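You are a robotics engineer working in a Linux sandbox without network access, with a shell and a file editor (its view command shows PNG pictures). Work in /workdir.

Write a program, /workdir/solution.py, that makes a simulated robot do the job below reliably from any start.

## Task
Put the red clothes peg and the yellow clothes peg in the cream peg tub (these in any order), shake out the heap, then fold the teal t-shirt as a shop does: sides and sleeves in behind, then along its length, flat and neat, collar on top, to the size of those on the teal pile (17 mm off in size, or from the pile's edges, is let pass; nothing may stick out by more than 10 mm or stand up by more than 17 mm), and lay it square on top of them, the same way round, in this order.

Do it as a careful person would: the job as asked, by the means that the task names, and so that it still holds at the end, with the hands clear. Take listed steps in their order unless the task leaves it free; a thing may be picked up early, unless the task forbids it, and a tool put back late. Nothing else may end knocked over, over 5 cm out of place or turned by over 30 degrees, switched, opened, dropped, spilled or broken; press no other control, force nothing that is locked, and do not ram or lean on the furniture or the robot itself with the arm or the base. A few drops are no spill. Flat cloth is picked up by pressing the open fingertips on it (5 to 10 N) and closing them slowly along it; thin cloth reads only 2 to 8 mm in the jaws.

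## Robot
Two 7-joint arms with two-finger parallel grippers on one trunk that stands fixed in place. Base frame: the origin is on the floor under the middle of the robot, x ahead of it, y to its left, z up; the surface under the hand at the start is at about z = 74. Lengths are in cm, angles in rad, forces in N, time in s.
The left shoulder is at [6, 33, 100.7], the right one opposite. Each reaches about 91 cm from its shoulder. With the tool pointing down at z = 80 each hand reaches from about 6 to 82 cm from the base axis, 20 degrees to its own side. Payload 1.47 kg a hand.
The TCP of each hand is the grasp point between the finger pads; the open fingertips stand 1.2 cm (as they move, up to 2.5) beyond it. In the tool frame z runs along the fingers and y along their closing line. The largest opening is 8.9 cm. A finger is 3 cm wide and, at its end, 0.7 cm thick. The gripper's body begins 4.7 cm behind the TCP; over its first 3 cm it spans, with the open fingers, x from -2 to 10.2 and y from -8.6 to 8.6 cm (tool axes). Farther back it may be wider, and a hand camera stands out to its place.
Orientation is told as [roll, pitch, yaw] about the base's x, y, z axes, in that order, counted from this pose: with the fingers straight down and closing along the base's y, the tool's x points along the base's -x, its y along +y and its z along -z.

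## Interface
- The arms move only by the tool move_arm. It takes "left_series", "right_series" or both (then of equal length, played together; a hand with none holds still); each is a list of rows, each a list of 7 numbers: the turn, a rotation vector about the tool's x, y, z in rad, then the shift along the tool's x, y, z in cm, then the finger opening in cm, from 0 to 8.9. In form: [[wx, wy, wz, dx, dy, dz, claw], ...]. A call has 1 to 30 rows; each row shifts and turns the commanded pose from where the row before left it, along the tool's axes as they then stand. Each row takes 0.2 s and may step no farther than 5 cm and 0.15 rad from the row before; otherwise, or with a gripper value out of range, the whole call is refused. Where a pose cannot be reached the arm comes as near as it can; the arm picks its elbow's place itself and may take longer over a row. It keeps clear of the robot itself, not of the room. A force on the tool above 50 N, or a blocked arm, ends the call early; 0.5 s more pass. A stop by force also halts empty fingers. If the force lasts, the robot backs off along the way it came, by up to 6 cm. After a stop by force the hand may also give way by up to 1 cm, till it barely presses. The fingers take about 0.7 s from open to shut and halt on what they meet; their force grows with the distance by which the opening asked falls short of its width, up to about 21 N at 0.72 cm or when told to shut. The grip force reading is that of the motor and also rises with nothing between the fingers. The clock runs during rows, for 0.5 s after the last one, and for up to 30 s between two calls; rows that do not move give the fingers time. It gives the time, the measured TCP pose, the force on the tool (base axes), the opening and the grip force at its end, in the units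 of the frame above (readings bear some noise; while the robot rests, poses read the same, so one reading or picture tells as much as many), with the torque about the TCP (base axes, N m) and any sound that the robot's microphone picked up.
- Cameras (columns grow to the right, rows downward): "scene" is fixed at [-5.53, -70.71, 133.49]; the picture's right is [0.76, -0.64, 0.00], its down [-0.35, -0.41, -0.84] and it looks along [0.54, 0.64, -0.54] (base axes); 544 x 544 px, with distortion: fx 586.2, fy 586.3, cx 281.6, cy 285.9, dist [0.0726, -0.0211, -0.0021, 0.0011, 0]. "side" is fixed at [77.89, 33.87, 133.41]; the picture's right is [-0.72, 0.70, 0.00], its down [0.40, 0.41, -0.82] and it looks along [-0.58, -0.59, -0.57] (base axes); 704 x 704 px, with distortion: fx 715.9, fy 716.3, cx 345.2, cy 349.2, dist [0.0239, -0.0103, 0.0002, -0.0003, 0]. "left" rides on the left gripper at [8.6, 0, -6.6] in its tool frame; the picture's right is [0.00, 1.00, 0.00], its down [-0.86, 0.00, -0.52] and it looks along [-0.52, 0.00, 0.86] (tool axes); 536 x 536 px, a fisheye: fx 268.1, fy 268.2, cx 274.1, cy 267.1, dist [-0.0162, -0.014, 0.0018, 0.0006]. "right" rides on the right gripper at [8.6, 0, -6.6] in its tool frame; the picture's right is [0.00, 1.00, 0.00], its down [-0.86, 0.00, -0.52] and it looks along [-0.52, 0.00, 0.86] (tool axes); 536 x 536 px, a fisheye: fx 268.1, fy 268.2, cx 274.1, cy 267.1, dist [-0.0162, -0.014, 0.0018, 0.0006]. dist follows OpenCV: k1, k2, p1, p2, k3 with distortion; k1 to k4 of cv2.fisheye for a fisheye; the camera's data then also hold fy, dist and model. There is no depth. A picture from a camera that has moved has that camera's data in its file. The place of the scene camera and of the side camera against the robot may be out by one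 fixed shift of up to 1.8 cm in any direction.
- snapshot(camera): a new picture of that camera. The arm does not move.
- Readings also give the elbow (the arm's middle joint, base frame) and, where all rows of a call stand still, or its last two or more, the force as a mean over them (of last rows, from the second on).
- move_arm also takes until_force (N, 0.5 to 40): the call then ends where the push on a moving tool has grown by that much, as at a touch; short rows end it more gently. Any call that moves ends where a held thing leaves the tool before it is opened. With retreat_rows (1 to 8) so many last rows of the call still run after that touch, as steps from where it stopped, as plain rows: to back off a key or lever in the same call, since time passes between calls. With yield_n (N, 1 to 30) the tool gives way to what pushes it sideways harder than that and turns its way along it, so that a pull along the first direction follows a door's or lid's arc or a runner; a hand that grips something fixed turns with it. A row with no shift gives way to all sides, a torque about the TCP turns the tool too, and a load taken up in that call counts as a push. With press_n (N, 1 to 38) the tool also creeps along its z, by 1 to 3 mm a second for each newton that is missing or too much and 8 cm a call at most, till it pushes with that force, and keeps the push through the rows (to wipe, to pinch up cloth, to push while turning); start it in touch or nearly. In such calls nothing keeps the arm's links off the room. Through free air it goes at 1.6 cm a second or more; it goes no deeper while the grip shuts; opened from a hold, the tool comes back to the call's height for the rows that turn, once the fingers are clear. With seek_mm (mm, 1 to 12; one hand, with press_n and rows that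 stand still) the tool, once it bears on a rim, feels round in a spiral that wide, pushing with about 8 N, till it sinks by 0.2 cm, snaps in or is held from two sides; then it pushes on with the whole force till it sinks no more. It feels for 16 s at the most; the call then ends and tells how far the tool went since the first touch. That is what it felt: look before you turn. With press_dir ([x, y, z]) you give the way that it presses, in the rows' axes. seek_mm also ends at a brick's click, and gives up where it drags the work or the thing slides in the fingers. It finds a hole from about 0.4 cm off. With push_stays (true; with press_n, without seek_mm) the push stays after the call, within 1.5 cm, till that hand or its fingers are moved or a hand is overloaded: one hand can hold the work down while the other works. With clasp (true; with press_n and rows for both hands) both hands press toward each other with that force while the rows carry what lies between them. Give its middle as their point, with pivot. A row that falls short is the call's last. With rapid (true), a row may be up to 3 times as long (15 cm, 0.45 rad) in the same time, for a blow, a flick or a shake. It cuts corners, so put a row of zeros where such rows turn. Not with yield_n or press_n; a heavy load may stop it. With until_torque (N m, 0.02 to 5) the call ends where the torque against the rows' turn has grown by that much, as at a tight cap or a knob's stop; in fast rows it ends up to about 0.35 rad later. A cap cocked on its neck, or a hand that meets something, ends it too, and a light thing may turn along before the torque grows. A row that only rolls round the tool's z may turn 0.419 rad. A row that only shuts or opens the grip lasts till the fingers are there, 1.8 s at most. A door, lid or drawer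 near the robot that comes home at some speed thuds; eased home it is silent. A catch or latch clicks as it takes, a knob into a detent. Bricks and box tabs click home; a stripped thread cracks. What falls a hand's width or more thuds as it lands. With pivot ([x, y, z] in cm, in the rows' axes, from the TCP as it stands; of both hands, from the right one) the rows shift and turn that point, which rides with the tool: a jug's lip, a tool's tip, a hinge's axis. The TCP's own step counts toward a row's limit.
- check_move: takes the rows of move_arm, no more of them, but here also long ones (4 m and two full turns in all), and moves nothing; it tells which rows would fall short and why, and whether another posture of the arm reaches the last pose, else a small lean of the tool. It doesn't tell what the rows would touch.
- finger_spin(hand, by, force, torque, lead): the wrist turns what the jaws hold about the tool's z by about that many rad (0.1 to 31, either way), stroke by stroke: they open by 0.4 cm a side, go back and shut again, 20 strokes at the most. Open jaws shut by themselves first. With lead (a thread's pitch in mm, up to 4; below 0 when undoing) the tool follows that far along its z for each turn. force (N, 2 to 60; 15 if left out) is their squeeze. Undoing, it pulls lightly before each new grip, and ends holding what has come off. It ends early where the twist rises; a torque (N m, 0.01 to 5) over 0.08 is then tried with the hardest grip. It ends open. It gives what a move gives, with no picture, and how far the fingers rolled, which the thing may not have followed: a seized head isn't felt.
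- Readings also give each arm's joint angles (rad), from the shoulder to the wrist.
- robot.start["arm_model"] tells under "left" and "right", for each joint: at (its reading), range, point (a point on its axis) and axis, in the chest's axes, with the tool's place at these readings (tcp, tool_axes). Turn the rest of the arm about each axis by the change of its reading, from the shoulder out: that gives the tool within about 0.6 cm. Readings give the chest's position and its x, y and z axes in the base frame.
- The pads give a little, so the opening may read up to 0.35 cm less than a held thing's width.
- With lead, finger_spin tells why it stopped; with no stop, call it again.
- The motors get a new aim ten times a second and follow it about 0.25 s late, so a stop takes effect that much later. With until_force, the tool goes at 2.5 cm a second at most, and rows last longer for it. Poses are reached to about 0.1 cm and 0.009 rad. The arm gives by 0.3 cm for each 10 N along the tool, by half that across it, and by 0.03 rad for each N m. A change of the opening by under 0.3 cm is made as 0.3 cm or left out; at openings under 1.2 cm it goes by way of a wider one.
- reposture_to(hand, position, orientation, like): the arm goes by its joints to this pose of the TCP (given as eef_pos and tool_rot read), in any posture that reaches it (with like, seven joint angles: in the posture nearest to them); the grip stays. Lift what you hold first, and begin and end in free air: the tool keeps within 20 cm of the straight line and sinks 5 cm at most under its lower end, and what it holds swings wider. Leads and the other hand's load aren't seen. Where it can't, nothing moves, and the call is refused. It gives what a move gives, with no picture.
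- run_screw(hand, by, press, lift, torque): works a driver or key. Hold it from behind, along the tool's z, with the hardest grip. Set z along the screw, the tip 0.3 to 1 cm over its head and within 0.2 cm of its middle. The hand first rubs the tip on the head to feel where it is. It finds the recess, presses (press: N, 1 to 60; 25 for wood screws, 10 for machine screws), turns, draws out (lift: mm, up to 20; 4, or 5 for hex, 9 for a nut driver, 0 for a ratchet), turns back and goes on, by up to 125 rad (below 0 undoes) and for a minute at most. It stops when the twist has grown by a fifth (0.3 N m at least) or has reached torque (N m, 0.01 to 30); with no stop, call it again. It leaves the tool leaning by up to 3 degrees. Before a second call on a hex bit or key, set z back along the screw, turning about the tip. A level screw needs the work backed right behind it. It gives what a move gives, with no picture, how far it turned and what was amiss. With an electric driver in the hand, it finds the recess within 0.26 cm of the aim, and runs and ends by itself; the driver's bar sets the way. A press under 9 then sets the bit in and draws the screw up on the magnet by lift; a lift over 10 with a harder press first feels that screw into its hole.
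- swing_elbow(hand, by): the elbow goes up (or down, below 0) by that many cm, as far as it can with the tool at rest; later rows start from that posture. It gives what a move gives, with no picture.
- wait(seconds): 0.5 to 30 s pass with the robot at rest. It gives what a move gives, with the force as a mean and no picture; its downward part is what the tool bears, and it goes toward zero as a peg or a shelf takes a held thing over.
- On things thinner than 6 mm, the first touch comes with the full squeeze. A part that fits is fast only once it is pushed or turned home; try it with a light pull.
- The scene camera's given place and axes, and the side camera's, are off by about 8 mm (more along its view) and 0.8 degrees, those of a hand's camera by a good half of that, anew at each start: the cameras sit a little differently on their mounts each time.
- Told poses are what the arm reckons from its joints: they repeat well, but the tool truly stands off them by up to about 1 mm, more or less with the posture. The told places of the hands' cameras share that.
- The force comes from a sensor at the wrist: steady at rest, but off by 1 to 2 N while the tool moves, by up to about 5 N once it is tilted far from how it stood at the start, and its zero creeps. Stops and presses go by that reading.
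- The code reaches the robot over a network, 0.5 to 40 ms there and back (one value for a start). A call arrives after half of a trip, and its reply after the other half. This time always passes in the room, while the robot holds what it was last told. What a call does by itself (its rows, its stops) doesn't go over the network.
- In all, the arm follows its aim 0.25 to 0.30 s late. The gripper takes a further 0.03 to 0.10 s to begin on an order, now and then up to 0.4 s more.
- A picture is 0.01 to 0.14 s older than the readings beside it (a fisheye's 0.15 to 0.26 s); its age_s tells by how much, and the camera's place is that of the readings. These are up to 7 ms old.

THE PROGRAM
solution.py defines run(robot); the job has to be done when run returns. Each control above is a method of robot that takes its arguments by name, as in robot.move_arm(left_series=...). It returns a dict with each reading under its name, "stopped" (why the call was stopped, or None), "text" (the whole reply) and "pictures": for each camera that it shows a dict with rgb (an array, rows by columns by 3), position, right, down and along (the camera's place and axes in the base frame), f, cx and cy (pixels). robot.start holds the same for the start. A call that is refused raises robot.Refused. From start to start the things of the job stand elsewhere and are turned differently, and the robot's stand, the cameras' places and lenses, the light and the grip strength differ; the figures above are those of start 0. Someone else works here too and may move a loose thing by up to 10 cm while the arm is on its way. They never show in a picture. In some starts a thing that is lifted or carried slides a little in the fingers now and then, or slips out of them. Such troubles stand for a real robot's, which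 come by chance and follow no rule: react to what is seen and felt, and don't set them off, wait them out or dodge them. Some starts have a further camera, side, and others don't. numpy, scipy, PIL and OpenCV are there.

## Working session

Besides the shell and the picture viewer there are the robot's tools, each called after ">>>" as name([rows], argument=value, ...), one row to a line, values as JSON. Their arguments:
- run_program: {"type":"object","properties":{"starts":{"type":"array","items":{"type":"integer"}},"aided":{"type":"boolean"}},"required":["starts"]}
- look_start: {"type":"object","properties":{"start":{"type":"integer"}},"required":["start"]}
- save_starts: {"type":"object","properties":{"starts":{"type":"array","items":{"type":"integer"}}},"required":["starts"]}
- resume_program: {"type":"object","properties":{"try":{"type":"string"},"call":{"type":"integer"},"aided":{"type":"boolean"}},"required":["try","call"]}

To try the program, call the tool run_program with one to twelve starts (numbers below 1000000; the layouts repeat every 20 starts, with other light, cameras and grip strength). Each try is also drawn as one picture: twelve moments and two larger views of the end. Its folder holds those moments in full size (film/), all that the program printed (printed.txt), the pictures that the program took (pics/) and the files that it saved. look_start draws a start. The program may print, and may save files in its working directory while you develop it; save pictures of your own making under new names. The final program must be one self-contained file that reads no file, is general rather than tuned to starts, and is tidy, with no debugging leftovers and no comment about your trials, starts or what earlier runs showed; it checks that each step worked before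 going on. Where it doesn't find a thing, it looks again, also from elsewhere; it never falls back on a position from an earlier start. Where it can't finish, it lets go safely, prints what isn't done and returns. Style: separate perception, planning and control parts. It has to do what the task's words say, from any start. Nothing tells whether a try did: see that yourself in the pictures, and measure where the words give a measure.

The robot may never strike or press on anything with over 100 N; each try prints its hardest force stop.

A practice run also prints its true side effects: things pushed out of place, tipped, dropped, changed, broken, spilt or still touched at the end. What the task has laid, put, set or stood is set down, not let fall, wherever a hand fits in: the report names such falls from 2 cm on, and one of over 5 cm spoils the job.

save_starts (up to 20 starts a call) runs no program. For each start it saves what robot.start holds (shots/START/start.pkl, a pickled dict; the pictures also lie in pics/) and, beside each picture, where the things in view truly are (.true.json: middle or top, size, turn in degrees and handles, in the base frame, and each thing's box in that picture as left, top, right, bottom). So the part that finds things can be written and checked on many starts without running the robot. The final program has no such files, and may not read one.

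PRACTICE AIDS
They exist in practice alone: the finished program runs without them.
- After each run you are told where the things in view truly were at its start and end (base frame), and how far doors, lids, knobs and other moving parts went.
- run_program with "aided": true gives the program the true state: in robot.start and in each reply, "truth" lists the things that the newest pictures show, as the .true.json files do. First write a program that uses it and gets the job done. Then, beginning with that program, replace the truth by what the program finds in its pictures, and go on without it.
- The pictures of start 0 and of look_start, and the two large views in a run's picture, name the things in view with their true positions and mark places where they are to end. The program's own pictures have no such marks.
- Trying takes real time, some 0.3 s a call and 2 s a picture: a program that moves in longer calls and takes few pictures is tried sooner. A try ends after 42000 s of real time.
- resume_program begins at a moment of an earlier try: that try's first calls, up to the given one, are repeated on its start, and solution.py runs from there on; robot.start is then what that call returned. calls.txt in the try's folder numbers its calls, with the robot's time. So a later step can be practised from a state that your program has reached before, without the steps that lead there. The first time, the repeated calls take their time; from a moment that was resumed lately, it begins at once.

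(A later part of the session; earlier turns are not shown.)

```bash
cd /workdir && cat src/p0_head.py src/p1_camera.py src/p2_things.py
```

```text
"""Pegs into their tub; the t-shirt shaken out, folded and laid on the pile.

Lengths are in cm and angles in rad, in the robot's base frame. The file has
four parts: perception, planning, control, and the job that ties them together.
"""
import itertools
from collections import namedtuple
from contextlib import suppress

import cv2
import numpy as np
from scipy.ndimage import maximum_filter1d
from scipy.optimize import least_squares, minimize
from scipy.spatial.transform import Rotation

PI = np.pi
LEFT, RIGHT = "left", "right"
HANDS = (LEFT, RIGHT)
SIDE = {LEFT: 1.0, RIGHT: -1.0}
AHEAD = np.array([1.0, 0.0])

TABLE = 74.0
BOARD_TOP = TABLE + 0.8
BOARD_HALF = np.array([13.0, 17.0])
BOARD_CORNERS = BOARD_HALF * [(1, -1), (1, 1), (-1, 1), (-1, -1)]
BASIN_HEIGHT = 7.0
TUB_SIDE, TUB_HEIGHT, TUB_FLOOR = 9.5, 4.0, 0.4
PEG_LENGTH, PEG_HEIGHT = 7.2, 1.6
PILE_TOP = BOARD_TOP + 4.2
STACK_TOP = PILE_TOP + 2.5


class Unfinished(Exception):
    """A step of the job that could not be done."""


class Mishap(Exception):
    """Something went wrong that another attempt may put right."""


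def unit(vector):
    vector = np.asarray(vector, float)
    return vector / (np.linalg.norm(vector) + 1e-12)


def heading(vector):
    return float(np.arctan2(vector[1], vector[0]))


def towards(angle):
    return np.array([np.cos(angle), np.sin(angle)])


def left_of(vector):
    return np.array([-vector[1], vector[0]])


def wrapped(angle, period=2 * PI):
    return (angle + period / 2) % period - period / 2


def distance(a, b):
    return float(np.linalg.norm(np.subtract(a, b)))


class Place(namedtuple("Place", "origin angle")):
    """A frame on the table: its first axis points along `angle`."""

    @property
    def along(self):
        return towards(self.angle)

    @property
    def across(self):
        return left_of(self.along)

    def world(self, points):
        return self.origin + np.asarray(points, float) @ np.array([self.along, self.across])

    def local(self, points):
        return (np.asarray(points, float) - self.origin) @ np.array([self.along, self.across]).T


# ---------------------------------------------------------------------------
# Perception: cameras
# ---------------------------------------------------------------------------

class Picture:
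    """A hand camera's picture. `mount` is the camera's error on its mount: a turn and a shift in its own axes."""

    def __init__(self, data, mount=np.zeros(6), opening=8.9):
        self.data = data
        self.finger_at = 0.04 + 0.043 * opening
        self.rgb = data["rgb"]
        told = np.array([data["right"], data["down"], data["along"]], float).T
        self.axes = told @ Rotation.from_rotvec(mount[:3]).as_matrix()
        self.position = np.asarray(data["position"], float) + told @ mount[3:]
        self.focal = np.array([data["f"], data["fy"]])
        self.centre = np.array([data["cx"], data["cy"]])

    def _bent(self, angle):
        k, square = self.data["dist"], angle * angle
        return angle * (1 + square * (k[0] + square * (k[1] + square * (k[2] + square * k[3]))))

    def pixels(self, points):
        seen = (np.asarray(points, float) - self.position) @ self.axes
        radius = np.hypot(seen[..., 0], seen[..., 1]) + 1e-9
        angle = np.arctan2(radius, seen[..., 2])
        pixels = seen[..., :2] * (self._bent(angle) / radius)[..., None] * self.focal + self.centre
        return np.where((angle < 1.2)[..., None], pixels, -1e4)

    def bearings(self, pixels):
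        """Unit rays in the camera's own axes."""
        flat = (np.asarray(pixels, float) - self.centre) / self.focal
        bent = np.linalg.norm(flat, axis=-1) + 1e-9
        angle = bent.copy()
        for _ in range(5):
            angle += bent - self._bent(angle)
        return np.concatenate([flat * (np.sin(angle) / bent)[..., None], np.cos(angle)[..., None]], -1)

    def usable(self):
        """Pixels inside the fisheye's circle that do not show the gripper."""
        rows, columns = np.indices(self.rgb.shape[:2])
        x, y = (columns - self.centre[0]) / self.focal[0], (rows - self.centre[1]) / self.focal[1]
        gripper = (y > 0.62) | ((y > 0.16) & (np.abs(np.abs(x) - self.finger_at - 0.5 * (y - 0.16)) < 0.09 + 0.6 * (y - 0.16)))
        return ((np.hypot(x, y) < 1.06) & ~gripper).astype(np.uint8)


def matched_bearings(pictures):
    """Features that two pictures share, as (first picture, second picture, rays in the first, rays in the second)."""
    sift = cv2.SIFT_create(nfeatures=3000, contrastThreshold=0.006, enable_precise_upscale=True)
    rays, looks = [], []
    for picture in pictures:
        points, look = sift.detectAndCompute(cv2.cvtColor(picture.rgb, cv2.COLOR_RGB2GRAY), picture.usable())
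        rays.append(picture.bearings([point.pt for point in points]))
        looks.append(np.sqrt(look / (look.sum(1, keepdims=True) + 1e-6)))
    pairs = []
    for i, j in itertools.combinations(range(len(pictures)), 2):
        a, b = rays[i] @ pictures[i].axes.T, rays[j] @ pictures[j].axes.T
        base = unit(pictures[j].position - pictures[i].position)
        normals = np.cross(base, a)
        normals /= np.linalg.norm(normals, axis=1, keepdims=True)
        can_meet = (np.abs(normals @ b.T) < 0.06) & ((a @ base)[:, None] > b @ base - 0.05) & (a @ b.T > 0.7)
        unlike = np.where(can_meet, np.sqrt(np.maximum(2 - 2 * looks[i] @ looks[j].T, 0)), 2)
        own = np.arange(len(a))
        best, second = np.argsort(unlike, 1)[:, :2].T
        good = (unlike[own, best] < np.minimum(0.8 * unlike[own, second], 0.42)) & (unlike.argmin(0)[best] == own)
        pairs.append((i, j, rays[i][good], rays[j][best[good]]))
    return pairs


def calibrate_mount(shots):
    """The mount error that makes the features matched between one camera's pictures meet in space."""
    pairs = matched_bearings([Picture(shot) for shot in shots])

    def misses(mount):
        mounted = [Picture(shot, mount) for shot in shots]
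        out = []
        for i, j, first, second in pairs:
            a, b = first @ mounted[i].axes.T, second @ mounted[j].axes.T
            base = unit(mounted[j].position - mounted[i].position)
            spread = np.hypot(np.linalg.norm(np.cross(base, a), axis=1), np.linalg.norm(np.cross(base, b), axis=1))
            out.append(np.cross(a, b) @ base / (spread + 1e-6))
        return np.concatenate(out)

    expected = np.array([0.01, 0.01, 0.01, 0.5, 0.5, 0.5])
    mount = np.zeros(6)
    for noise in (0.015, 0.005, 0.002):
        fit = least_squares(lambda m: np.r_[misses(m) / noise, 0.5 * m / expected], mount, loss="cauchy", x_scale=expected)
        mount = fit.x
    return mount


class TopView:
    """A picture redrawn as seen from straight above, for things at height z, with the table's colour made grey."""

    def __init__(self, picture, z, x_range, y_range, cell=0.15):
        self.cell = cell
        self.corner = np.array([x_range[0], y_range[0]], float)
        x, y = np.meshgrid(np.arange(*x_range, cell), np.arange(*y_range, cell), indexing="ij")
        self.points = np.stack([x, y], -1)
        pixels = picture.pixels(np.stack([x, y, np.full_like(x, z)], -1)).astype(np.float32)
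        self.seen = cv2.remap(picture.usable(), pixels, None, cv2.INTER_NEAREST) > 0
        rgb = cv2.remap(picture.rgb, pixels, None, cv2.INTER_LINEAR).astype(np.float32)
        self.rgb = cv2.GaussianBlur(rgb / table_colour(picture), (0, 0), 0.12 / cell)

    def cells(self, points):
        return (np.asarray(points, float) - self.corner) / self.cell

    def sample(self, field, points):
        cells = self.cells(points).astype(np.float32).reshape(-1, 1, 2)[..., ::-1]
        values = cv2.remap(field, np.ascontiguousarray(cells), None, cv2.INTER_LINEAR, borderMode=cv2.BORDER_REPLICATE)
        return values.reshape(np.shape(points)[:-1])

    def patches(self, mask, least_area):
        """Connected parts of a mask, largest first."""
        count, labels, stats, _ = cv2.connectedComponentsWithStats(mask.astype(np.uint8))
        areas = stats[:, cv2.CC_STAT_AREA] * self.cell ** 2
        return [labels == k for k in sorted(range(1, count), key=lambda k: -areas[k]) if areas[k] >= least_area]

    def outline(self, mask):
        contours, _ = cv2.findContours(mask.astype(np.uint8), cv2.RETR_EXTERNAL, cv2.CHAIN_APPROX_NONE)
        return self.corner + max(contours, key=len)[:, 0, ::-1] * self.cell

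    def depth(self, mask):
        """Distance to the mask's edge: positive inside, negative outside."""
        inside = cv2.distanceTransform(mask.astype(np.uint8), cv2.DIST_L2, 5)
        outside = cv2.distanceTransform((~mask).astype(np.uint8), cv2.DIST_L2, 5)
        return np.where(mask, inside - 0.5, 0.5 - outside).astype(np.float32) * self.cell

    def grown(self, mask, by):
        size = 2 * int(round(abs(by) / self.cell)) + 1
        disc = cv2.getStructuringElement(cv2.MORPH_ELLIPSE, (size, size))
        return (cv2.dilate if by > 0 else cv2.erode)(mask.astype(np.uint8), disc) > 0

    def area(self, mask):
        return float(mask.sum()) * self.cell ** 2

    def coloured(self, colour, paler=0.0):
        """Where the view has a colour; `paler` lets weaker shades of yellow and red pass."""
        red, green, blue = np.moveaxis(self.rgb, -1, 0)
        cool = (green + blue) / 2
        if colour == "teal":
            return (red < 0.66 * cool) & (cool - red > 0.06) & self.seen
        masks = {
            "yellow": lambda: (blue < (0.6 + paler) * green) & (green > 0.7 * red),
            "red": lambda: (green < (0.57 + 0.7 * paler) * red) & (blue < 0.68 * red) & (blue > 0.8 * green),
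            "pink": lambda: (green < 0.72 * red) & (blue > 1.08 * green),
            "wood": lambda: (blue < 0.74 * red) & (green > 0.62 * red) & (green < red),
        }
        return masks[colour]() & (red > 0.25) & self.seen


def table_colour(picture):
    x, y = np.meshgrid(np.arange(26, 80, 1.0), np.arange(-70, 30, 1.0))
    pixels = picture.pixels(np.stack([x, y, np.full_like(x, TABLE)], -1)).astype(np.float32)
    seen = cv2.remap(picture.usable(), pixels, None, cv2.INTER_NEAREST) > 0
    colours = cv2.remap(picture.rgb, pixels, None, cv2.INTER_LINEAR)[seen].astype(np.float32) + 1
    plain = colours[colours.min(1) > 0.62 * colours.max(1)]
    return np.median(plain if len(plain) > 20 else colours, axis=0)


class Edge:
    """A line with the thing on its left, to be matched with a field that is +1 on the thing and -1 beside it."""

    def __init__(self, *lines, margin=0.8):
        points, inward = [], []
        for a, b in (pair for line in lines for pair in zip(line, line[1:])):
            count = int(np.ceil(distance(a, b) / 0.8))
            points += [np.add(a, np.subtract(b, a) * (k + 0.5) / count) for k in range(count)]
            inward += [left_of(unit(np.subtract(b, a)))] * count
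        self.points = np.array(points)
        self.probes = np.array([self.points + margin * np.array(inward), self.points - margin * np.array(inward)])

    def match(self, view, field, place):
        inside, outside = view.sample(field, place.world(self.probes))
        return float(np.mean(inside - outside) / 2)

    def settle(self, view, field, place):
        """The best matching frame near `place`."""
        middle = self.points.mean(0)

        def shifted(frame):
            return Place(frame.world(-middle), frame.angle)

        start = Place(place.world(middle), place.angle)
        return shifted(refined(start, lambda frame: -self.match(view, field, shifted(frame)), 0.4, 0.04))

    def search(self, view, field, angles):
        """The best matching frame anywhere in the view."""
        stride = int(round(0.45 / view.cell))
        coarse, middle = np.ascontiguousarray(field[::stride, ::stride]), self.points.mean(0)
        found = []
        for angle in angles:
            cells = np.round(Place(np.zeros(2), angle).world(self.probes - middle) / (stride * view.cell)).astype(int)
            radius = np.abs(cells).max()
            kernel = np.zeros((2 * radius + 1,) * 2, np.float32)
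            for side, weight in zip(cells + radius, (1, -1)):
                np.add.at(kernel, tuple(side.T), weight)
            score = cv2.filter2D(coarse, -1, kernel, borderType=cv2.BORDER_REPLICATE)
            at = view.points[::stride, ::stride][np.unravel_index(score.argmax(), score.shape)]
            found.append((score.max(), Place(Place(at, angle).world(-middle), angle)))
        return self.settle(view, field, max(found, key=lambda item: item[0])[1])


def refined(place, cost, shift, turn):
    """The frame near `place` with the least cost."""
    start = np.array([*place.origin, place.angle])
    simplex = start + np.vstack([np.zeros(3), np.diag([shift, shift, turn])])
    options = dict(initial_simplex=simplex, xatol=4e-3, fatol=1e-4)
    best = minimize(lambda q: cost(Place(q[:2], q[2])), start, method="Nelder-Mead", options=options).x
    return Place(best[:2], best[2])

# ---------------------------------------------------------------------------
# Perception: pegs, tub, board and pile
# ---------------------------------------------------------------------------

WORK_X, WORK_Y = (20, 80), (-82, 10)
Pile = namedtuple("Pile", "place length width")


def box_around(points):
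    """Smallest rectangle round the points: its frame (first axis along the long side), length and width."""
    corners = cv2.boxPoints(cv2.minAreaRect(points.astype(np.float32))).astype(float)
    short, long = sorted((corners[1] - corners[0], corners[2] - corners[1]), key=np.linalg.norm)
    return Place(corners.mean(0), heading(long)), np.linalg.norm(long), np.linalg.norm(short)


def cloth_patches(view, least_area=40):
    """Teal patches with the print on them filled in."""
    teal = view.coloured("teal")
    yellow = view.coloured("yellow", 0.1)
    cloth = teal | (yellow & view.grown(view.grown(teal, 2.2), -2.2))
    patches = []
    for patch in view.patches(view.grown(view.grown(cloth, 0.3), -0.3), least_area):
        for hole in view.patches(~patch, 0)[1:]:
            if view.area(hole) < 3 or yellow[hole].mean() > 0.3:
                patch = patch | hole
        patches.append(patch)
    return patches


def find_peg(picture, colour, floor=BOARD_TOP):
    """The peg's frame, first axis along it; None if it is not in view."""
    view = TopView(picture, floor + 0.6 * PEG_HEIGHT, WORK_X, WORK_Y, 0.1)
    mask = view.coloured(colour)
    for patch in cloth_patches(view):
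        mask &= ~patch
    for patch in view.patches(view.grown(view.grown(mask, 0.6), -0.6), 3.0):
        points = view.points[patch]
        _, length, width = box_around(points)
        if abs(length - PEG_LENGTH) < 1.8 and width < 3.6:
            frame = Place(points.mean(0), heading(np.linalg.svd(points - points.mean(0), full_matrices=False)[2][0]))
            along = frame.local(points)[:, 0]
            return Place(frame.world([(along.min() + along.max()) / 2, 0]), frame.angle)
    return None


def find_tub(picture):
    """The tub's frame, from the bright line of its square rim; None if it is not in view."""
    view = TopView(picture, BOARD_TOP + TUB_HEIGHT, WORK_X, WORK_Y)
    pale = view.rgb.min(-1)
    ridge = cv2.morphologyEx(pale, cv2.MORPH_TOPHAT, cv2.getStructuringElement(cv2.MORPH_ELLIPSE, (9, 9)))
    ridge = cv2.GaussianBlur(np.minimum(ridge, 0.15) * (pale > 0.6) * view.seen, (0, 0), 1.0)
    half, steps = TUB_SIDE / 2 - 0.15, np.linspace(-3.4, 3.4, 18)
    sides = np.array([Place(np.zeros(2), k * PI / 2).world([(half, s) for s in steps]) for k in range(4)])

    def support(place):
        return np.sqrt(view.sample(ridge, place.world(sides)).mean(1)).mean()

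    guesses = []
    for angle in np.arange(0, PI / 2, 0.07):
        score = 0
        for side in Place(np.zeros(2), angle).world(sides):
            kernel = np.zeros((91, 91), np.float32)
            kernel[tuple(np.round(side / view.cell + 45).astype(int).T)] = 1 / len(side)
            score = score + np.sqrt(np.maximum(cv2.filter2D(ridge, -1, kernel), 0))
        guesses.append(Place(view.points[np.unravel_index(score.argmax(), score.shape)], angle))
    place = refined(max(guesses, key=support), lambda place: -support(place), 0.3, 0.04)
    return place if support(place) > 0.17 else None


def peg_in_tub(picture, tub, colour):
    view = TopView(picture, BOARD_TOP + TUB_FLOOR + 0.6 * PEG_HEIGHT, WORK_X, WORK_Y)
    inside = np.abs(tub.local(view.points)).max(-1) < TUB_SIDE / 2 - 0.8
    return view.area(view.coloured(colour, 0.1) & inside) > 1.0


def find_board(picture):
    """The board's frame, first axis along its short side and away from the robot; None if it is not in view."""
    view = TopView(picture, BOARD_TOP, WORK_X, WORK_Y)
    wood = view.grown(view.grown(view.coloured("wood"), -0.3), 0.3)
    bare = (view.rgb.min(-1) > 0.86 * view.rgb.max(-1)) & view.seen
    field = cv2.GaussianBlur(wood.astype(np.float32) - bare, (0, 0), 2)
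    rim = Edge([BOARD_CORNERS[k % 4] for k in range(5)], margin=0.5)
    place = rim.search(view, field, np.arange(-PI / 2, PI / 2, 0.04))
    return place if rim.match(view, field, place) > 0.3 else None


def find_pile(picture, board, top=PILE_TOP):
    """The pile on the board, its frame pointing to the collar (the print is nearer the other end); None if not seen."""
    view = TopView(picture, top - 1.2, WORK_X, (-85, 40))
    for patch in cloth_patches(view, 250):
        place, length, width = box_around(view.points[patch])
        if distance(place.origin, board.origin) < 16 and length < 30:
            on_print = view.points[patch & view.coloured("yellow")]
            if len(on_print) and place.local(on_print.mean(0))[0] > 0:
                place = Place(place.origin, wrapped(place.angle + PI))
            return Pile(place, length, width)
    return None


def lies_square(stack, pile):
    """Whether the outline of the finished stack keeps to that of the pile, the same way round."""
    half = np.array([(1, 1), (1, -1), (-1, 1), (-1, -1)]) / 2
    corners = pile.place.local(stack.place.world(half * (stack.length, stack.width)))
    return np.abs(corners - half * (pile.length, pile.width)).max() < 2.2


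def find_basin(picture):
    """Points along the rim of the pink washing tub; none if it is not in view."""
    view = TopView(picture, TABLE + BASIN_HEIGHT, (20, 90), (-10, 60), 0.3)
    patches = view.patches(view.coloured("pink"), 30)
    return view.outline(patches[0]) if patches else np.empty((0, 2))
```

```bash
cd /workdir && cat src/p3_shirt.py src/p4_paths.py
```

```text
# ---------------------------------------------------------------------------
# Perception: the shirt
# ---------------------------------------------------------------------------

# The flat shirt's outline in its own frame, which starts at the hem's middle and points to the collar.
HALF_WIDTH, SHIRT_LENGTH = 15.9, 43.5
PRINT_AT = (27.0, 0.0)
OUTLINE_PLAY = 1.5
TOP = Edge([(40.3, -12.5), (43.5, -5.3), (42.3, -2.7), (42, 0), (42.3, 2.7), (43.5, 5.3), (40.3, 12.5)],
           [(21, HALF_WIDTH), (11, HALF_WIDTH)], [(11, -HALF_WIDTH), (21, -HALF_WIDTH)], margin=OUTLINE_PLAY)
Lying = namedtuple("Lying", "place hem flat face_up")


def frame_of_hem(ends):
    return Place(ends.mean(0), heading(ends[1] - ends[0]) + PI / 2)


class Silhouette:
    """The loose shirt's outline on the table, as far as several pictures agree on it."""

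    def __init__(self, pictures, board):
        views = [TopView(picture, TABLE + 0.4, (12, 84), (-42, 42)) for picture in pictures]
        self.view = view = views[0]
        yellow = [each.coloured("yellow") for each in views]
        cloth = [each.coloured("teal") | each.coloured("yellow", 0.1) for each in views]
        agreed = np.any(cloth, 0) & np.all([mask | ~each.seen for mask, each in zip(cloth, views)], 0)
        on_board = board.local(view.points)
        off_board = (np.abs(on_board) > BOARD_HALF + 0.5).any(-1) & (on_board[..., 1] > 0)
        patches = view.patches(view.grown(view.grown(agreed & off_board, 0.45), -0.45), 40)
        if not patches:
            raise Mishap("the shirt is not in view")
        mask = ~view.patches(~patches[0], 0)[0]
        self.outline = view.outline(mask)
        self.points = view.points[mask]
        self.printed = view.points[mask & np.any(yellow, 0)]
        self.field = np.clip(view.depth(mask) / OUTLINE_PLAY, -1, 1)

    def corners(self, arm=26):
        """Indices of the outline's sharp outward turns, judged over `arm` points to each side."""
        ahead = np.roll(self.outline, -arm, 0) - self.outline
        directions = np.arctan2(ahead[:, 1], ahead[:, 0])
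        turns = wrapped(directions - np.roll(directions, arm))
        return np.flatnonzero((turns > 0.7) & (turns == maximum_filter1d(turns, arm, mode="wrap")))

    def hem(self, arm=50):
        """The hem's ends: square corners a shirt's width apart on a straight edge. None if there are none."""
        found = []
        for i, j in itertools.permutations(self.corners(), 2):
            ends, last = self.outline[[i, j]], (j - i) % len(self.outline)
            local = Place(ends[0], heading(ends[1] - ends[0])).local(np.roll(self.outline, -i, 0))
            length, bow = local[last, 0], np.abs(local[:last, 1]).max()
            if 26 < length < 34.5 and bow < 3.2 and self.print_fits(frame_of_hem(ends)):
                slants = [abs(heading(side) - PI / 2) for side in (local[-arm], local[(last + arm) % len(local)] - local[last])]
                if max(slants) < 0.7:
                    found.append((abs(length - 2 * HALF_WIDTH) / 4 + bow / 2 + sum(slants), ends))
        return min(found, key=lambda item: item[0])[1] if found else None

    def print_area(self, chosen=slice(None)):
        return len(self.printed[chosen]) * self.view.cell ** 2

    def print_fits(self, shirt):
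        return self.print_area() < 10 or distance(shirt.local(self.printed.mean(0)), PRINT_AT) < 11

    def lying(self):
        """How the shirt lies; None while its hem is not free."""
        hem = self.hem()
        if hem is None:
            return None
        by_hem = frame_of_hem(hem)
        by_top = TOP.settle(self.view, self.field, by_hem)
        if TOP.match(self.view, self.field, by_top) > 0.78 and distance(by_hem.origin, by_top.origin) < 2.5:
            place = Place(by_hem.origin, heading(by_top.world([SHIRT_LENGTH, 0]) - by_hem.origin))
            return Lying(place, hem, True, self.print_area() > 10)
        return Lying(by_hem, hem, False, self.fish_faces_left(by_hem))

    def fish_faces_left(self, shirt):
        """True of a shirt on its back, also with its top turned over: the printed fish's body is left of the axis."""
        across = shirt.local(self.printed)[:, 1]
        if self.print_area() > 20:
            across -= (across.min() + across.max()) / 2
        return self.print_area(np.abs(across - 2.6) < 1.5) > self.print_area(np.abs(across + 2.6) < 1.5)

    def extent(self, frame, axis, low, high):
        """Least and greatest reach along one axis of a frame, typical of the band from `low` to `high` on the other."""
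        local = frame.local(self.points)
        bands = [local[np.abs(local[:, 1 - axis] - at) < 0.3, axis] for at in np.linspace(low, high, 7)]
        reaches = [(band.min(), band.max()) for band in bands if len(band)]
        if len(reaches) < 4:
            raise Mishap("the shirt does not lie where it should")
        return np.median(reaches, axis=0)

    def outward(self, tip):
        """The way in which a corner of the outline points."""
        near = self.points[np.linalg.norm(self.points - tip, axis=1) < 4.5]
        return unit(tip - near.mean(0))


# ---------------------------------------------------------------------------
# Planning: poses and paths
# ---------------------------------------------------------------------------

ROW_TIME = 0.2
FINGER_LENGTH, WRIST_TO_TIPS = 2.45, 27.1
WIDE, WIDE_SHORTER = 8.9, 1.25
CAMERA_ON_TOOL = np.array([8.6, 0.0, -6.6])
POINTING_DOWN = np.diag([-1.0, 1.0, -1.0])
SHOULDER = {LEFT: np.array([6.0, 33.0, 100.7]), RIGHT: np.array([6.0, -33.0, 100.7])}
UPRIGHT = np.zeros(2)


class Pose(namedtuple("Pose", "x y z yaw lean_x lean_y opening")):
    """A hand: the place of its fingertips, its turn about the vertical, the way and angle that its fingers lean."""

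    @staticmethod
    def of(at, z, yaw, lean=UPRIGHT, opening=0.0):
        return Pose(*at, z, yaw, *lean, opening)

    @staticmethod
    def of_tool(tcp, axes, near_yaw, opening):
        lean = unit(axes[:2, 2]) * np.arccos(np.clip(-axes[2, 2], -1, 1))
        turn = Rotation.from_rotvec([-lean[1], lean[0], 0]).as_matrix() @ axes @ POINTING_DOWN
        tips = tcp + FINGER_LENGTH * axes[:, 2]
        return Pose.of(tips[:2], tips[2], near_yaw + wrapped(heading(turn[:, 0]) - near_yaw), lean, opening)

    @staticmethod
    def of_camera(camera, yaw, lean=UPRIGHT):
        axes = Pose.of((0, 0), 0, yaw, lean).axes
        return Pose.of_tool(camera - axes @ CAMERA_ON_TOOL, axes, yaw, WIDE)

    @property
    def at(self):
        return np.array([self.x, self.y])

    @property
    def lean(self):
        return np.array([self.lean_x, self.lean_y])

    @property
    def axes(self):
        turn = Rotation.from_rotvec([self.lean_y, -self.lean_x, 0]) * Rotation.from_rotvec([0, 0, self.yaw])
        return turn.as_matrix() @ POINTING_DOWN

    @property
    def tcp(self):
        return np.array(self[:3]) - FINGER_LENGTH * self.axes[:, 2]

    def but(self, at=None, lean=None, **changes):
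        if at is not None:
            changes.update(x=at[0], y=at[1])
        if lean is not None:
            changes.update(lean_x=lean[0], lean_y=lean[1])
        return self._replace(**changes)

    def moved(self, by=(0, 0), up=0.0):
        return self.but(at=self.at + by, z=self.z + up)

    def by_finger(self, side):
        """The pose that has its finger on that side where this one has the middle between the fingers."""
        closing = self.axes[:, 1]
        shift = -closing * np.sign(closing[:2] @ side) * self.opening / 2
        return self.moved(shift[:2], shift[2])


def azimuth(hand, at):
    return heading(np.subtract(at[:2], SHOULDER[hand][:2]))


def yaw_for(hand, at, camera):
    """The yaw within the wrist's range that puts the hand's camera on the given side."""
    return azimuth(hand, at) + (heading(camera) + PI - azimuth(hand, at)) % (2 * PI)


def yaw_margin(hand, at, yaw):
    return PI - 0.1 - abs(yaw - azimuth(hand, at) - PI)


def within_reach(hand, pose):
    """The pose, leaning just enough more for the wrist to be neither too far from the shoulder nor too near."""
    away = towards(azimuth(hand, pose.at))
    for extra in sorted(0.05 * np.arange(-14, 21), key=abs):
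        leaning = pose.but(lean=pose.lean + extra * away)
        fingers = leaning.axes[:, 2]
        wrist = np.array(pose[:3]) - WRIST_TO_TIPS * fingers - SHOULDER[hand]
        stretch = np.hypot(wrist @ fingers, np.linalg.norm(np.cross(wrist, fingers)) - 7.6)
        if stretch <= 63.5 and np.linalg.norm(wrist) >= 22.5:
            return leaning
    return pose


def eased(routes, speed):
    """Evenly timed poses along the hands' routes, in step with each other, with a soft start and stop."""
    routes = {hand: np.array(route) for hand, route in routes.items()}
    legs = np.array([np.diff(route, axis=0) for route in routes.values()])
    shifts = np.linalg.norm(legs[..., :3], axis=-1) / (speed * ROW_TIME)
    turns = (np.abs(legs[..., 3]) + np.linalg.norm(legs[..., 4:6], axis=-1)) / 0.21
    marks = np.r_[0, np.cumsum(np.maximum(shifts, turns).max(0) + 1e-6)]
    times = np.linspace(0, 1, max(3, int(np.ceil(marks[-1]))) + 1)[1:]
    done = marks[-1] * (times - 0.85 * np.sin(2 * PI * times) / (2 * PI))
    return {hand: [Pose(*row) for row in np.transpose([np.interp(done, marks, column) for column in route.T])]
            for hand, route in routes.items()}


def straight(start, end, rows):
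    return [Pose(*row) for row in np.linspace(start, end, rows + 1)[1:]]


def in_short_steps(paths, most_shift, most_turn):
    """The hands' paths with poses put in wherever a step is too long for one row."""
    steps = np.array([np.diff(path, axis=0) for path in paths.values()])
    turns = np.abs(steps[..., 3]) + np.linalg.norm(steps[..., 4:6], axis=-1)
    shifts = np.linalg.norm(steps[..., :3], axis=-1) + FINGER_LENGTH * turns
    parts = np.maximum(shifts / most_shift, turns / most_turn).max(0).astype(int) + 1
    return {hand: [pose for a, b, rows in zip(path, path[1:], parts) for pose in straight(a, b, rows)]
            for hand, path in paths.items()}


def rows_along(poses):
    """The rows of move_arm that lead from the first pose through the others."""
    return [[*map(float, Rotation.from_matrix(a.axes.T @ b.axes).as_rotvec()), *map(float, a.axes.T @ (b.tcp - a.tcp)),
             float(np.clip(b.opening, 0, WIDE))] for a, b in zip(poses, poses[1:])]


def closing_path(start, sweep):
    """Shuts the fingers slowly; with a sweep, the hand follows so that the finger on that side stays put."""
    openings = [start.opening] * 2 + list(np.linspace(start.opening, 1.4, 4)[1:]) + [0.0] * 2
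    creep = 0.01 * towards(start.yaw)
    return [start.but(opening=opening).moved(sweep * (start.opening - max(opening, 0.4)) / 2 + creep * row)
            for row, opening in enumerate(openings)]


def fold_path(hand, start, fold, rows):
    """An arch from the hand's place to its mirror image beyond the crease, the wrist going ahead of the fingers."""
    way, off = unit(fold.landing - fold.pinch.at), start.at - fold.pinch.at
    radius = distance(fold.landing, fold.pinch.at) / 2 - off @ way
    arch = [start.but(at=start.at + way * radius * (1 - np.cos(PI * t)), lean=-way * fold.lean * min(3 * t, 1),
                      z=start.z + (TABLE + fold.height - start.z) * t + 0.9 * radius * np.sin(PI * t))
            for t in np.r_[np.linspace(0, 1, rows + 1)[1:-1], 0.985, 1]]
    return [within_reach(hand, pose) for pose in arch]


def stroke_path(hand, start, way, height, length, opening=2.5):
    """Lets go of an edge and draws the rear finger over it, which smooths out the crimp of the pinch."""
    rise = opening * np.sin(np.linalg.norm(start.lean))
    z = TABLE + height
    steps = [(0, start.z + rise, 1), (0.02, start.z + rise, 1), (0.3 * length, z + 0.8 * rise, 0.8),
             (0.65 * length, z + 0.6 * rise, 0.6), (length, z + 0.4 * rise, 0.4), (length + 1, z + 4, 0.2), (length + 1, z + 8, 0)]
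    path = [start.but(z=start.z + rise / 2, opening=opening / 2 + 0.1)]
    path += [start.but(at=start.at + way * s, z=level, lean=start.lean * share, opening=opening) for s, level, share in steps]
    return [within_reach(hand, pose).by_finger(-way) for pose in path]
```

```bash
cd /workdir && cat src/p5_plans.py src/p6_control.py
```

```text
# ---------------------------------------------------------------------------
# Planning: where to pinch the shirt, and how to hold it
# ---------------------------------------------------------------------------

# The fingers meet `at`; the outer one comes in along `sweep` (zero: both close in); the camera is best on side `camera`.
Pinch = namedtuple("Pinch", "at sweep camera opening floor", defaults=(3.2, TABLE))
Fold = namedtuple("Fold", "pinch landing height lean")

HEM_AT = 68.0
HEM_STRETCH = 0.0
CREASE = 9.3
SECOND_SLEEVE_HEIGHT = 1.7
HEM_SHORT = 0.2
PACKET_GRIP = 6.4


class Workspace:
    """The free table between the board and the washing tub; the shirt is laid along the first axis of `lane`."""

    def __init__(self, board, basin):
        self.board = board
        self.basin = cv2.convexHull(basin.astype(np.float32)) if len(basin) else None
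        rightmost = board.world(BOARD_CORNERS)[:, 1].max() + 25.5
        for slant in np.arange(0, -0.3, -0.01):
            self.lane = Place(np.array([25.0, max(-2.0 + 12 * slant, rightmost)]) - 25.0 * towards(slant), slant)
            corner, side = (self.from_basin(self.lane.world([along, HALF_WIDTH])) for along in (HEM_AT - 2.2, 48))
            if corner > 6.3 and side > 2.0:
                break

    def from_basin(self, point):
        return np.inf if self.basin is None else -cv2.pointPolygonTest(self.basin, tuple(map(float, point)), True)

    def can_pinch(self, point):
        off_board = (np.abs(self.board.local(point)) - BOARD_HALF).max() > 2.5
        return 24.5 < point[0] < 72 and point[1] < 38 and off_board and self.from_basin(point) > 3.0

    def pinch_poses(self, pinches, turns=dict.fromkeys(HANDS, 0.0)):
        """The open hands just above the cloth, their cameras clear and their wrists free to go on by `turns`."""
        sides = (1, -1) if distance(pinches[LEFT].at, pinches[RIGHT].at) > 18 else (1,)

        def merit(hand, at, camera):
            yaw = yaw_for(hand, at, camera)
            later = yaw_margin(hand, self.lane.world([30, 0]), yaw + turns[hand])
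            clear = min(self.from_basin(at + camera * out) for out in (4, 7, 10)) > 1.0
            return min(yaw_margin(hand, at, yaw), later, 0.15), clear

        poses = {}
        for hand, pinch in pinches.items():
            camera = max((side * pinch.camera for side in sides), key=lambda camera: merit(hand, pinch.at, camera))
            poses[hand] = Pose.of(pinch.at - pinch.sweep * pinch.opening / 2, pinch.floor + 0.55,
                                  yaw_for(hand, pinch.at, camera), opening=pinch.opening)
        return poses

    def plan_hold(self, pinches, lane):
        """Pinch poses for a two-handed hold that is to stand across a lane, and that hold."""
        line = pinches[LEFT].at - pinches[RIGHT].at
        turns = {hand: wrapped(heading(SIDE[hand] * line) - heading(pinch.camera)) - line_turn(pinches) + lane.angle
                 for hand, pinch in pinches.items()}
        starts = self.pinch_poses(pinches, turns)
        return starts, Hold(lane, float(np.linalg.norm(line)), {hand: starts[hand].yaw + turns[hand] for hand in HANDS})


def line_turn(points):
    """How far the line from the right hand's point to the left hand's is turned from lying straight across."""
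    return wrapped(heading(points[LEFT].at - points[RIGHT].at) - PI / 2)


class Hold(namedtuple("Hold", "lane span yaws")):
    """Two hands on the cloth, side by side across a lane: how far apart they are, and their yaws."""

    def pose(self, hand, along, z):
        return Pose.of(self.lane.world([along, SIDE[hand] * self.span / 2]), z, self.yaws[hand])

    def route(self, *points):
        return {hand: [within_reach(hand, self.pose(hand, *point)) for point in points] for hand in HANDS}

    def lift_route(self, starts, along, z):
        """From the pinches up to a point of the lane, turning about the middle between the hands."""
        middle = (np.mean([pose.at for pose in starts.values()], 0) + self.lane.world([along, 0])) / 2
        back = (line_turn(starts) - self.lane.angle) / 2
        halfway = Hold(Place(middle, self.lane.angle + back), self.span, {hand: yaw + back for hand, yaw in self.yaws.items()})
        return {hand: [starts[hand].moved(up=5), halfway.pose(hand, 0, (TABLE + z) / 2), self.pose(hand, along, z)]
                for hand in HANDS}


def side_by_side(first, second):
    """Two pinches, the one farther left for the left hand."""
    return dict(zip(HANDS, sorted((first, second), key=lambda pinch: -pinch.at[1])))


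def end_pinches(seen, workspace, other_pair):
    """Pinches on the two farthest tips of crumpled cloth; with `other_pair`, on its third corner and the tip nearer to that."""
    outline = np.array([point for point in seen.outline[::3] if workspace.can_pinch(point)])
    if len(outline) < 10:
        raise Unfinished("the shirt lies out of reach")
    apart = np.linalg.norm(outline[:, None] - outline, axis=-1)
    tips = outline[list(np.unravel_index(apart.argmax(), apart.shape))]
    if other_pair:
        corner = outline[np.abs((outline - tips[0]) @ left_of(unit(tips[1] - tips[0]))).argmax()]
        pairs = [pair for pair in ((corner, tips[0]), (corner, tips[1])) if distance(*pair) > 18]
        tips = min(pairs, key=lambda pair: distance(*pair), default=tips)
    return side_by_side(*[Pinch(tip - 1.2 * seen.outward(tip), np.zeros(2), seen.outward(tip)) for tip in tips])


def hem_pinches(hem, face_up):
    """Pinches on the hem's corners, shared out so that the shirt comes down on its face when laid away from the robot."""
    shirt = frame_of_hem(hem)
    pinches = [Pinch(corner + 2.05 * shirt.along - 1.2 * side * shirt.across, shirt.along, side * shirt.across, 3.4)
               for side, corner in zip((1, -1), hem)]
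    return dict(zip(HANDS if face_up else HANDS[::-1], pinches))


def changed_over(pinches):
    return {LEFT: pinches[RIGHT], RIGHT: pinches[LEFT]}


def hands_would_cross(pinches):
    def stretch(shared_out):
        return max(distance(pinch.at, SHOULDER[hand][:2]) for hand, pinch in shared_out.items())

    return abs(line_turn(pinches)) > 1.85 or stretch(pinches) > max(67, stretch(changed_over(pinches)))


def ready_to_fold(lying, lane):
    if lying is None or lying.face_up or not lying.flat or distance(*lying.hem) < 28.5:
        return False
    return distance(lying.place.origin, lane.world([HEM_AT, 0])) < 3.5 and abs(wrapped(lying.place.angle - lane.angle - PI)) < 0.15


def side_fold(seen, shirt, side):
    """Folds for the hem's corner and the sleeve that turn one side in; the side left of the shirt's axis comes second."""
    inward, second = -side * shirt.across, side > 0
    outline = shirt.local(seen.outline)
    sleeve = outline[(outline[:, 0] > 28) & (outline[:, 0] < 37)]
    tip = sleeve[np.argmax(side * sleeve[:, 1])]
    corner_across = seen.extent(shirt, 1, 2, 4)[int(second)] - side * 1.7
    corner = (seen.extent(shirt, 0, corner_across - 0.8, corner_across + 0.8)[0] + 1.7, corner_across)
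    far, near = (RIGHT, LEFT) if second else (LEFT, RIGHT)
    grips = {far: (corner, CREASE - 0.3, 1.1, 0.2),
             near: (tip - (0, side * 2.2), CREASE, SECOND_SLEEVE_HEIGHT if second else 1.2, 0.6)}
    folds = {}
    for hand, (point, line, height, lean) in grips.items():
        pinch = Pinch(shirt.world(point), inward, -shirt.along, 3.0)
        folds[hand] = Fold(pinch, pinch.at + inward * (2 * (side * point[1] - line) - 0.6), height, lean)
    return folds


def length_fold(seen, shirt):
    """Folds for both hands that bring the narrowed shirt's hem over to its collar."""
    hem_middle, chest_middle = seen.extent(shirt, 1, 3, 10).mean(), seen.extent(shirt, 1, 24, 36).mean()
    collar = np.mean([seen.extent(shirt, 0, across - 0.6, across + 0.6)[1] for across in (-5.3, 5.3)])
    places = {hand: hem_middle - SIDE[hand] * PACKET_GRIP for hand in HANDS}
    hems = {hand: seen.extent(shirt, 0, across - 1, across + 1)[0] for hand, across in places.items()}
    crease = (collar - HEM_SHORT + np.mean(list(hems.values()))) / 2
    folds = {}
    for hand, across in places.items():
        along = hems[hand] + 2.0
        pinch = Pinch(shirt.world([along, across]), shirt.along, -SIDE[hand] * shirt.across)
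        folds[hand] = Fold(pinch, shirt.world([2 * crease - along, across - hem_middle + chest_middle]), 2.4, 0.28)
    return folds


def packet_frame(seen, shirt):
    """The folded shirt's frame: from the middle of its crease toward its collar."""
    crease, collar = seen.extent(shirt, 0, -6, 6)
    near, far = ([along, seen.extent(shirt, 1, along - 2, along + 2).mean()] for along in (crease + 4, collar - 7))
    return Place(shirt.world([crease, near[1]]), shirt.angle + heading(np.subtract(far, near)))


def packet_pinches(packet):
    return {hand: Pinch(packet.world([2.8, -SIDE[hand] * PACKET_GRIP]), packet.along, -SIDE[hand] * packet.across,
                        5.0, TABLE + 0.4) for hand in HANDS}


# The way of the fingertips over the pile: along it from its middle, above its top, lean forward, left hand's lean to the right.
STACKING = ((13.3, 23, 0.5, 0.55), (13.3, 18.8, 0.55, 0.55), (3.3, 12.7, 0.5, 0.45), (-6.2, 4, 0.45, 0.25), (-9.2, 1.4, 0.4, 0.15))
LEAVING = ((-9.2, 1.5, 0.4, 2.5), (-9.2, 1.7, 0.4, 5), (-9.2, 1.8, 0.4, 5), (-9.2, 4, 0.35, 5), (-8.7, 8, 0.25, 5), (-7.7, 12, 0.15, 5))


def over_pile(hand, hold, along, above, forward, sideways):
    lean = hold.lane.along * forward - SIDE[hand] * hold.lane.across * (sideways if hand == LEFT else 0.1)
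    return within_reach(hand, hold.pose(hand, along, PILE_TOP + above).but(lean=lean))


def stacking_route(hold):
    """Sets the hanging packet's collar on the pile's far edge and lays the rest down toward the robot."""
    return {hand: [over_pile(hand, hold, *step) for step in STACKING] for hand in HANDS}


def leaving_path(hold):
    """Opens with the upper fingers at rest, so that the lower ones slip out from under the crease, and rises."""
    return {hand: [over_pile(hand, hold, along, above, forward, 0.15).but(opening=opening).by_finger(hold.lane.along)
                   for along, above, forward, opening in LEAVING] for hand in HANDS}


def board_shift(board, pile, packet):
    """The shift of the board that brings the pile within reach of both hands; a steeper slant would turn the board."""
    wanted = (np.array([46.0, -41.0]) - pile.origin) @ np.array([board.along, board.across]).T
    room = board.local(packet.points)[:, 1].min() - BOARD_HALF[1] - 1.5
    across = max(min(wanted[1], room), 0.0)
    return board.along * np.clip(wanted[0], -0.2 * across, 0.2 * across) + board.across * across


def push_route(board, shift):
    """The right hand's way down beside the board, along with it on two spread fingers, and up again."""
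    way = board.across * np.sign(shift @ board.across)
    contact = board.origin - way * (BOARD_HALF[1] + 1.3)
    touching = Pose.of(contact, TABLE + 0.25 - WIDE_SHORTER, yaw_for(RIGHT, contact, -way), opening=WIDE)
    end = touching.moved(shift)
    return ([touching.moved(-2.2 * way, 16), touching.moved(-2.2 * way)], [touching, end],
            [end.moved(-way), end.moved(-2 * way, 16)])


# ---------------------------------------------------------------------------
# Control
# ---------------------------------------------------------------------------

MOST_ROWS = 30
BRISK, STEADY, GENTLE = 34.0, 19.0, 11.0
PINCH_TRIES = 3


class Arms:
    """Moves the hands, and keeps the poses that they were last told."""

    def __init__(self, robot):
        self.robot, self.reading = robot, robot.start
        self.aim = {}
        for hand in HANDS:
            roll = SIDE[hand] * self.reading[hand + "_joint angles"][6]
            self.aim[hand] = self.measured(hand, azimuth(hand, self.reading[hand + "_eef_pos"]) + PI + roll, self.gap(hand))

    def measured(self, hand, near_yaw, opening):
        axes = Rotation.from_euler("xyz", self.reading[hand + "_tool_rot"]).as_matrix() @ POINTING_DOWN
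        return Pose.of_tool(np.array(self.reading[hand + "_eef_pos"], float), axes, near_yaw, opening)

    def gap(self, hand):
        return self.reading[hand + "_finger_gap"]

    def holding(self):
        return [hand for hand in HANDS if self.aim[hand].opening == 0 and self.gap(hand) > 0.08]

    def play(self, paths, **options):
        """Plays one pose a row; tells whether the hands got to the end."""
        scale = 3 if options.get("rapid") else 1
        paths = in_short_steps({hand: [self.aim[hand], *path] for hand, path in paths.items()}, 4.9 * scale, 0.145 * scale)
        for first in range(0, len(next(iter(paths.values()))), MOST_ROWS):
            parts = {hand: [self.aim[hand], *path[first:first + MOST_ROWS]] for hand, path in paths.items()}
            self.reading = self.robot.move_arm(**{hand + "_series": rows_along(part) for hand, part in parts.items()}, **options)
            if not all([self._note_end(hand, part, "press_n" in options) for hand, part in parts.items()]):
                return False
        return True

    def _note_end(self, hand, path, pressed):
        end = path[-1]
        now = self.measured(hand, end.yaw, end.opening)
        off = np.abs(np.subtract(now, end))
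        if self.reading["stopped"] or off[:2 if pressed else 3].max() > 1.2 or off[3:6].max() > 0.08:
            nearest = min(path, key=lambda pose: distance(pose[:3], now[:3]))
            self.aim[hand] = self.measured(hand, nearest.yaw, end.opening)
            return False
        if pressed:
            end = end.but(z=now.z - 0.3)
        elif distance(path[-2][:3], end[:3]) < 1.6:
            end = end.but(at=now.at, z=now.z)
        self.aim[hand] = end
        return True

    def glide(self, goals, speed=BRISK):
        """Goes smoothly to a pose, or through a list of poses, for each hand named."""
        routes = {hand: [goal] if isinstance(goal, Pose) else goal for hand, goal in goals.items()}
        routes = {hand: [self.aim[hand]] + [within_reach(hand, pose) for pose in route] for hand, route in routes.items()}
        return self.play(eased(routes, speed), rapid=True)

    def reach(self, goals, speed=BRISK):
        if not self.glide(goals, speed):
            raise Mishap("a hand did not get to its place")

    def check_grip(self, hands, arrived=True):
        if not arrived or set(hands) - set(self.holding()):
            raise Mishap("the grip was lost or the way was blocked")

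    def carry(self, goals, speed=STEADY):
        self.check_grip(goals, self.glide(goals, speed))

    def settle_elbow(self, hand):
        """Sets the elbow upright again; left to itself it drifts toward the trunk or a joint's end."""
        aim = self.aim[hand]
        toward = azimuth(hand, aim.at)
        if abs(self.reading[hand + "_joint angles"][2]) > 0.3:
            like = [-SIDE[hand] * toward, 0, 0, 1.7, 0, 1.5, SIDE[hand] * (aim.yaw - toward - PI)]
            with suppress(self.robot.Refused):
                self.reading = self.robot.reposture_to(hand=hand, position=self.reading[hand + "_eef_pos"],
                                                       orientation=self.reading[hand + "_tool_rot"], like=list(map(float, like)))
                self.aim[hand] = self.measured(hand, aim.yaw, aim.opening)

    def lower_to_touch(self, hand, z, force):
        start = self.aim[hand]
        self.play({hand: straight(start, start.but(z=z), int((start.z - z) / 0.35) + 1)}, until_force=force)

    def set_opening(self, hands, opening):
        self.play({hand: [self.aim[hand].but(opening=opening)] for hand in hands})

    def pinch(self, starts, pinches):
        """Presses the open fingertips on the cloth and shuts them along it; a hand that gets nothing tries farther in."""
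        routes = {hand: [pose.moved(7 * pinches[hand].sweep, 8), pose.moved(up=3), pose] for hand, pose in starts.items()}
        for tries in range(1, PINCH_TRIES + 1):
            self.reach(routes)
            self.play({hand: closing_path(self.aim[hand], pinches[hand].sweep) for hand in routes}, press_n=6)
            again = {hand: pose.moved(tries * (0.9 * pinches[hand].sweep - 0.5 * pinches[hand].camera))
                     for hand, pose in starts.items() if hand not in self.holding()}
            if not again:
                return
            routes = {hand: [starts[hand].moved(up=3), pose.moved(up=3), pose] for hand, pose in again.items()}
        raise Mishap("the cloth could not be pinched")

    def stroke(self, way, heights, length):
        self.play({hand: stroke_path(hand, self.aim[hand], way, height, length) for hand, height in heights.items()}, rapid=True)

    def let_go(self, hands=HANDS):
        """Opens where the hands are and rises clear."""
        opened = {hand: self.aim[hand].but(opening=max(self.aim[hand].opening, 3.5)) for hand in hands}
        self.play({hand: [pose.moved(up=up) for up in (0.02, 0.04, 1, 4, 8)] for hand, pose in opened.items()})


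class Cameras:
    """The hands' cameras, with their mount errors taken out once these are known."""

    def __init__(self, robot, arms):
        self.robot, self.arms = robot, arms
        self.mounts = {hand: np.zeros(6) for hand in HANDS}

    def picture(self, hand):
        return Picture(self.robot.snapshot(camera=hand)["pictures"][hand], self.mounts[hand], self.arms.gap(hand))

    def calibrate(self, hand, shots):
        self.mounts[hand] = calibrate_mount(shots)
```

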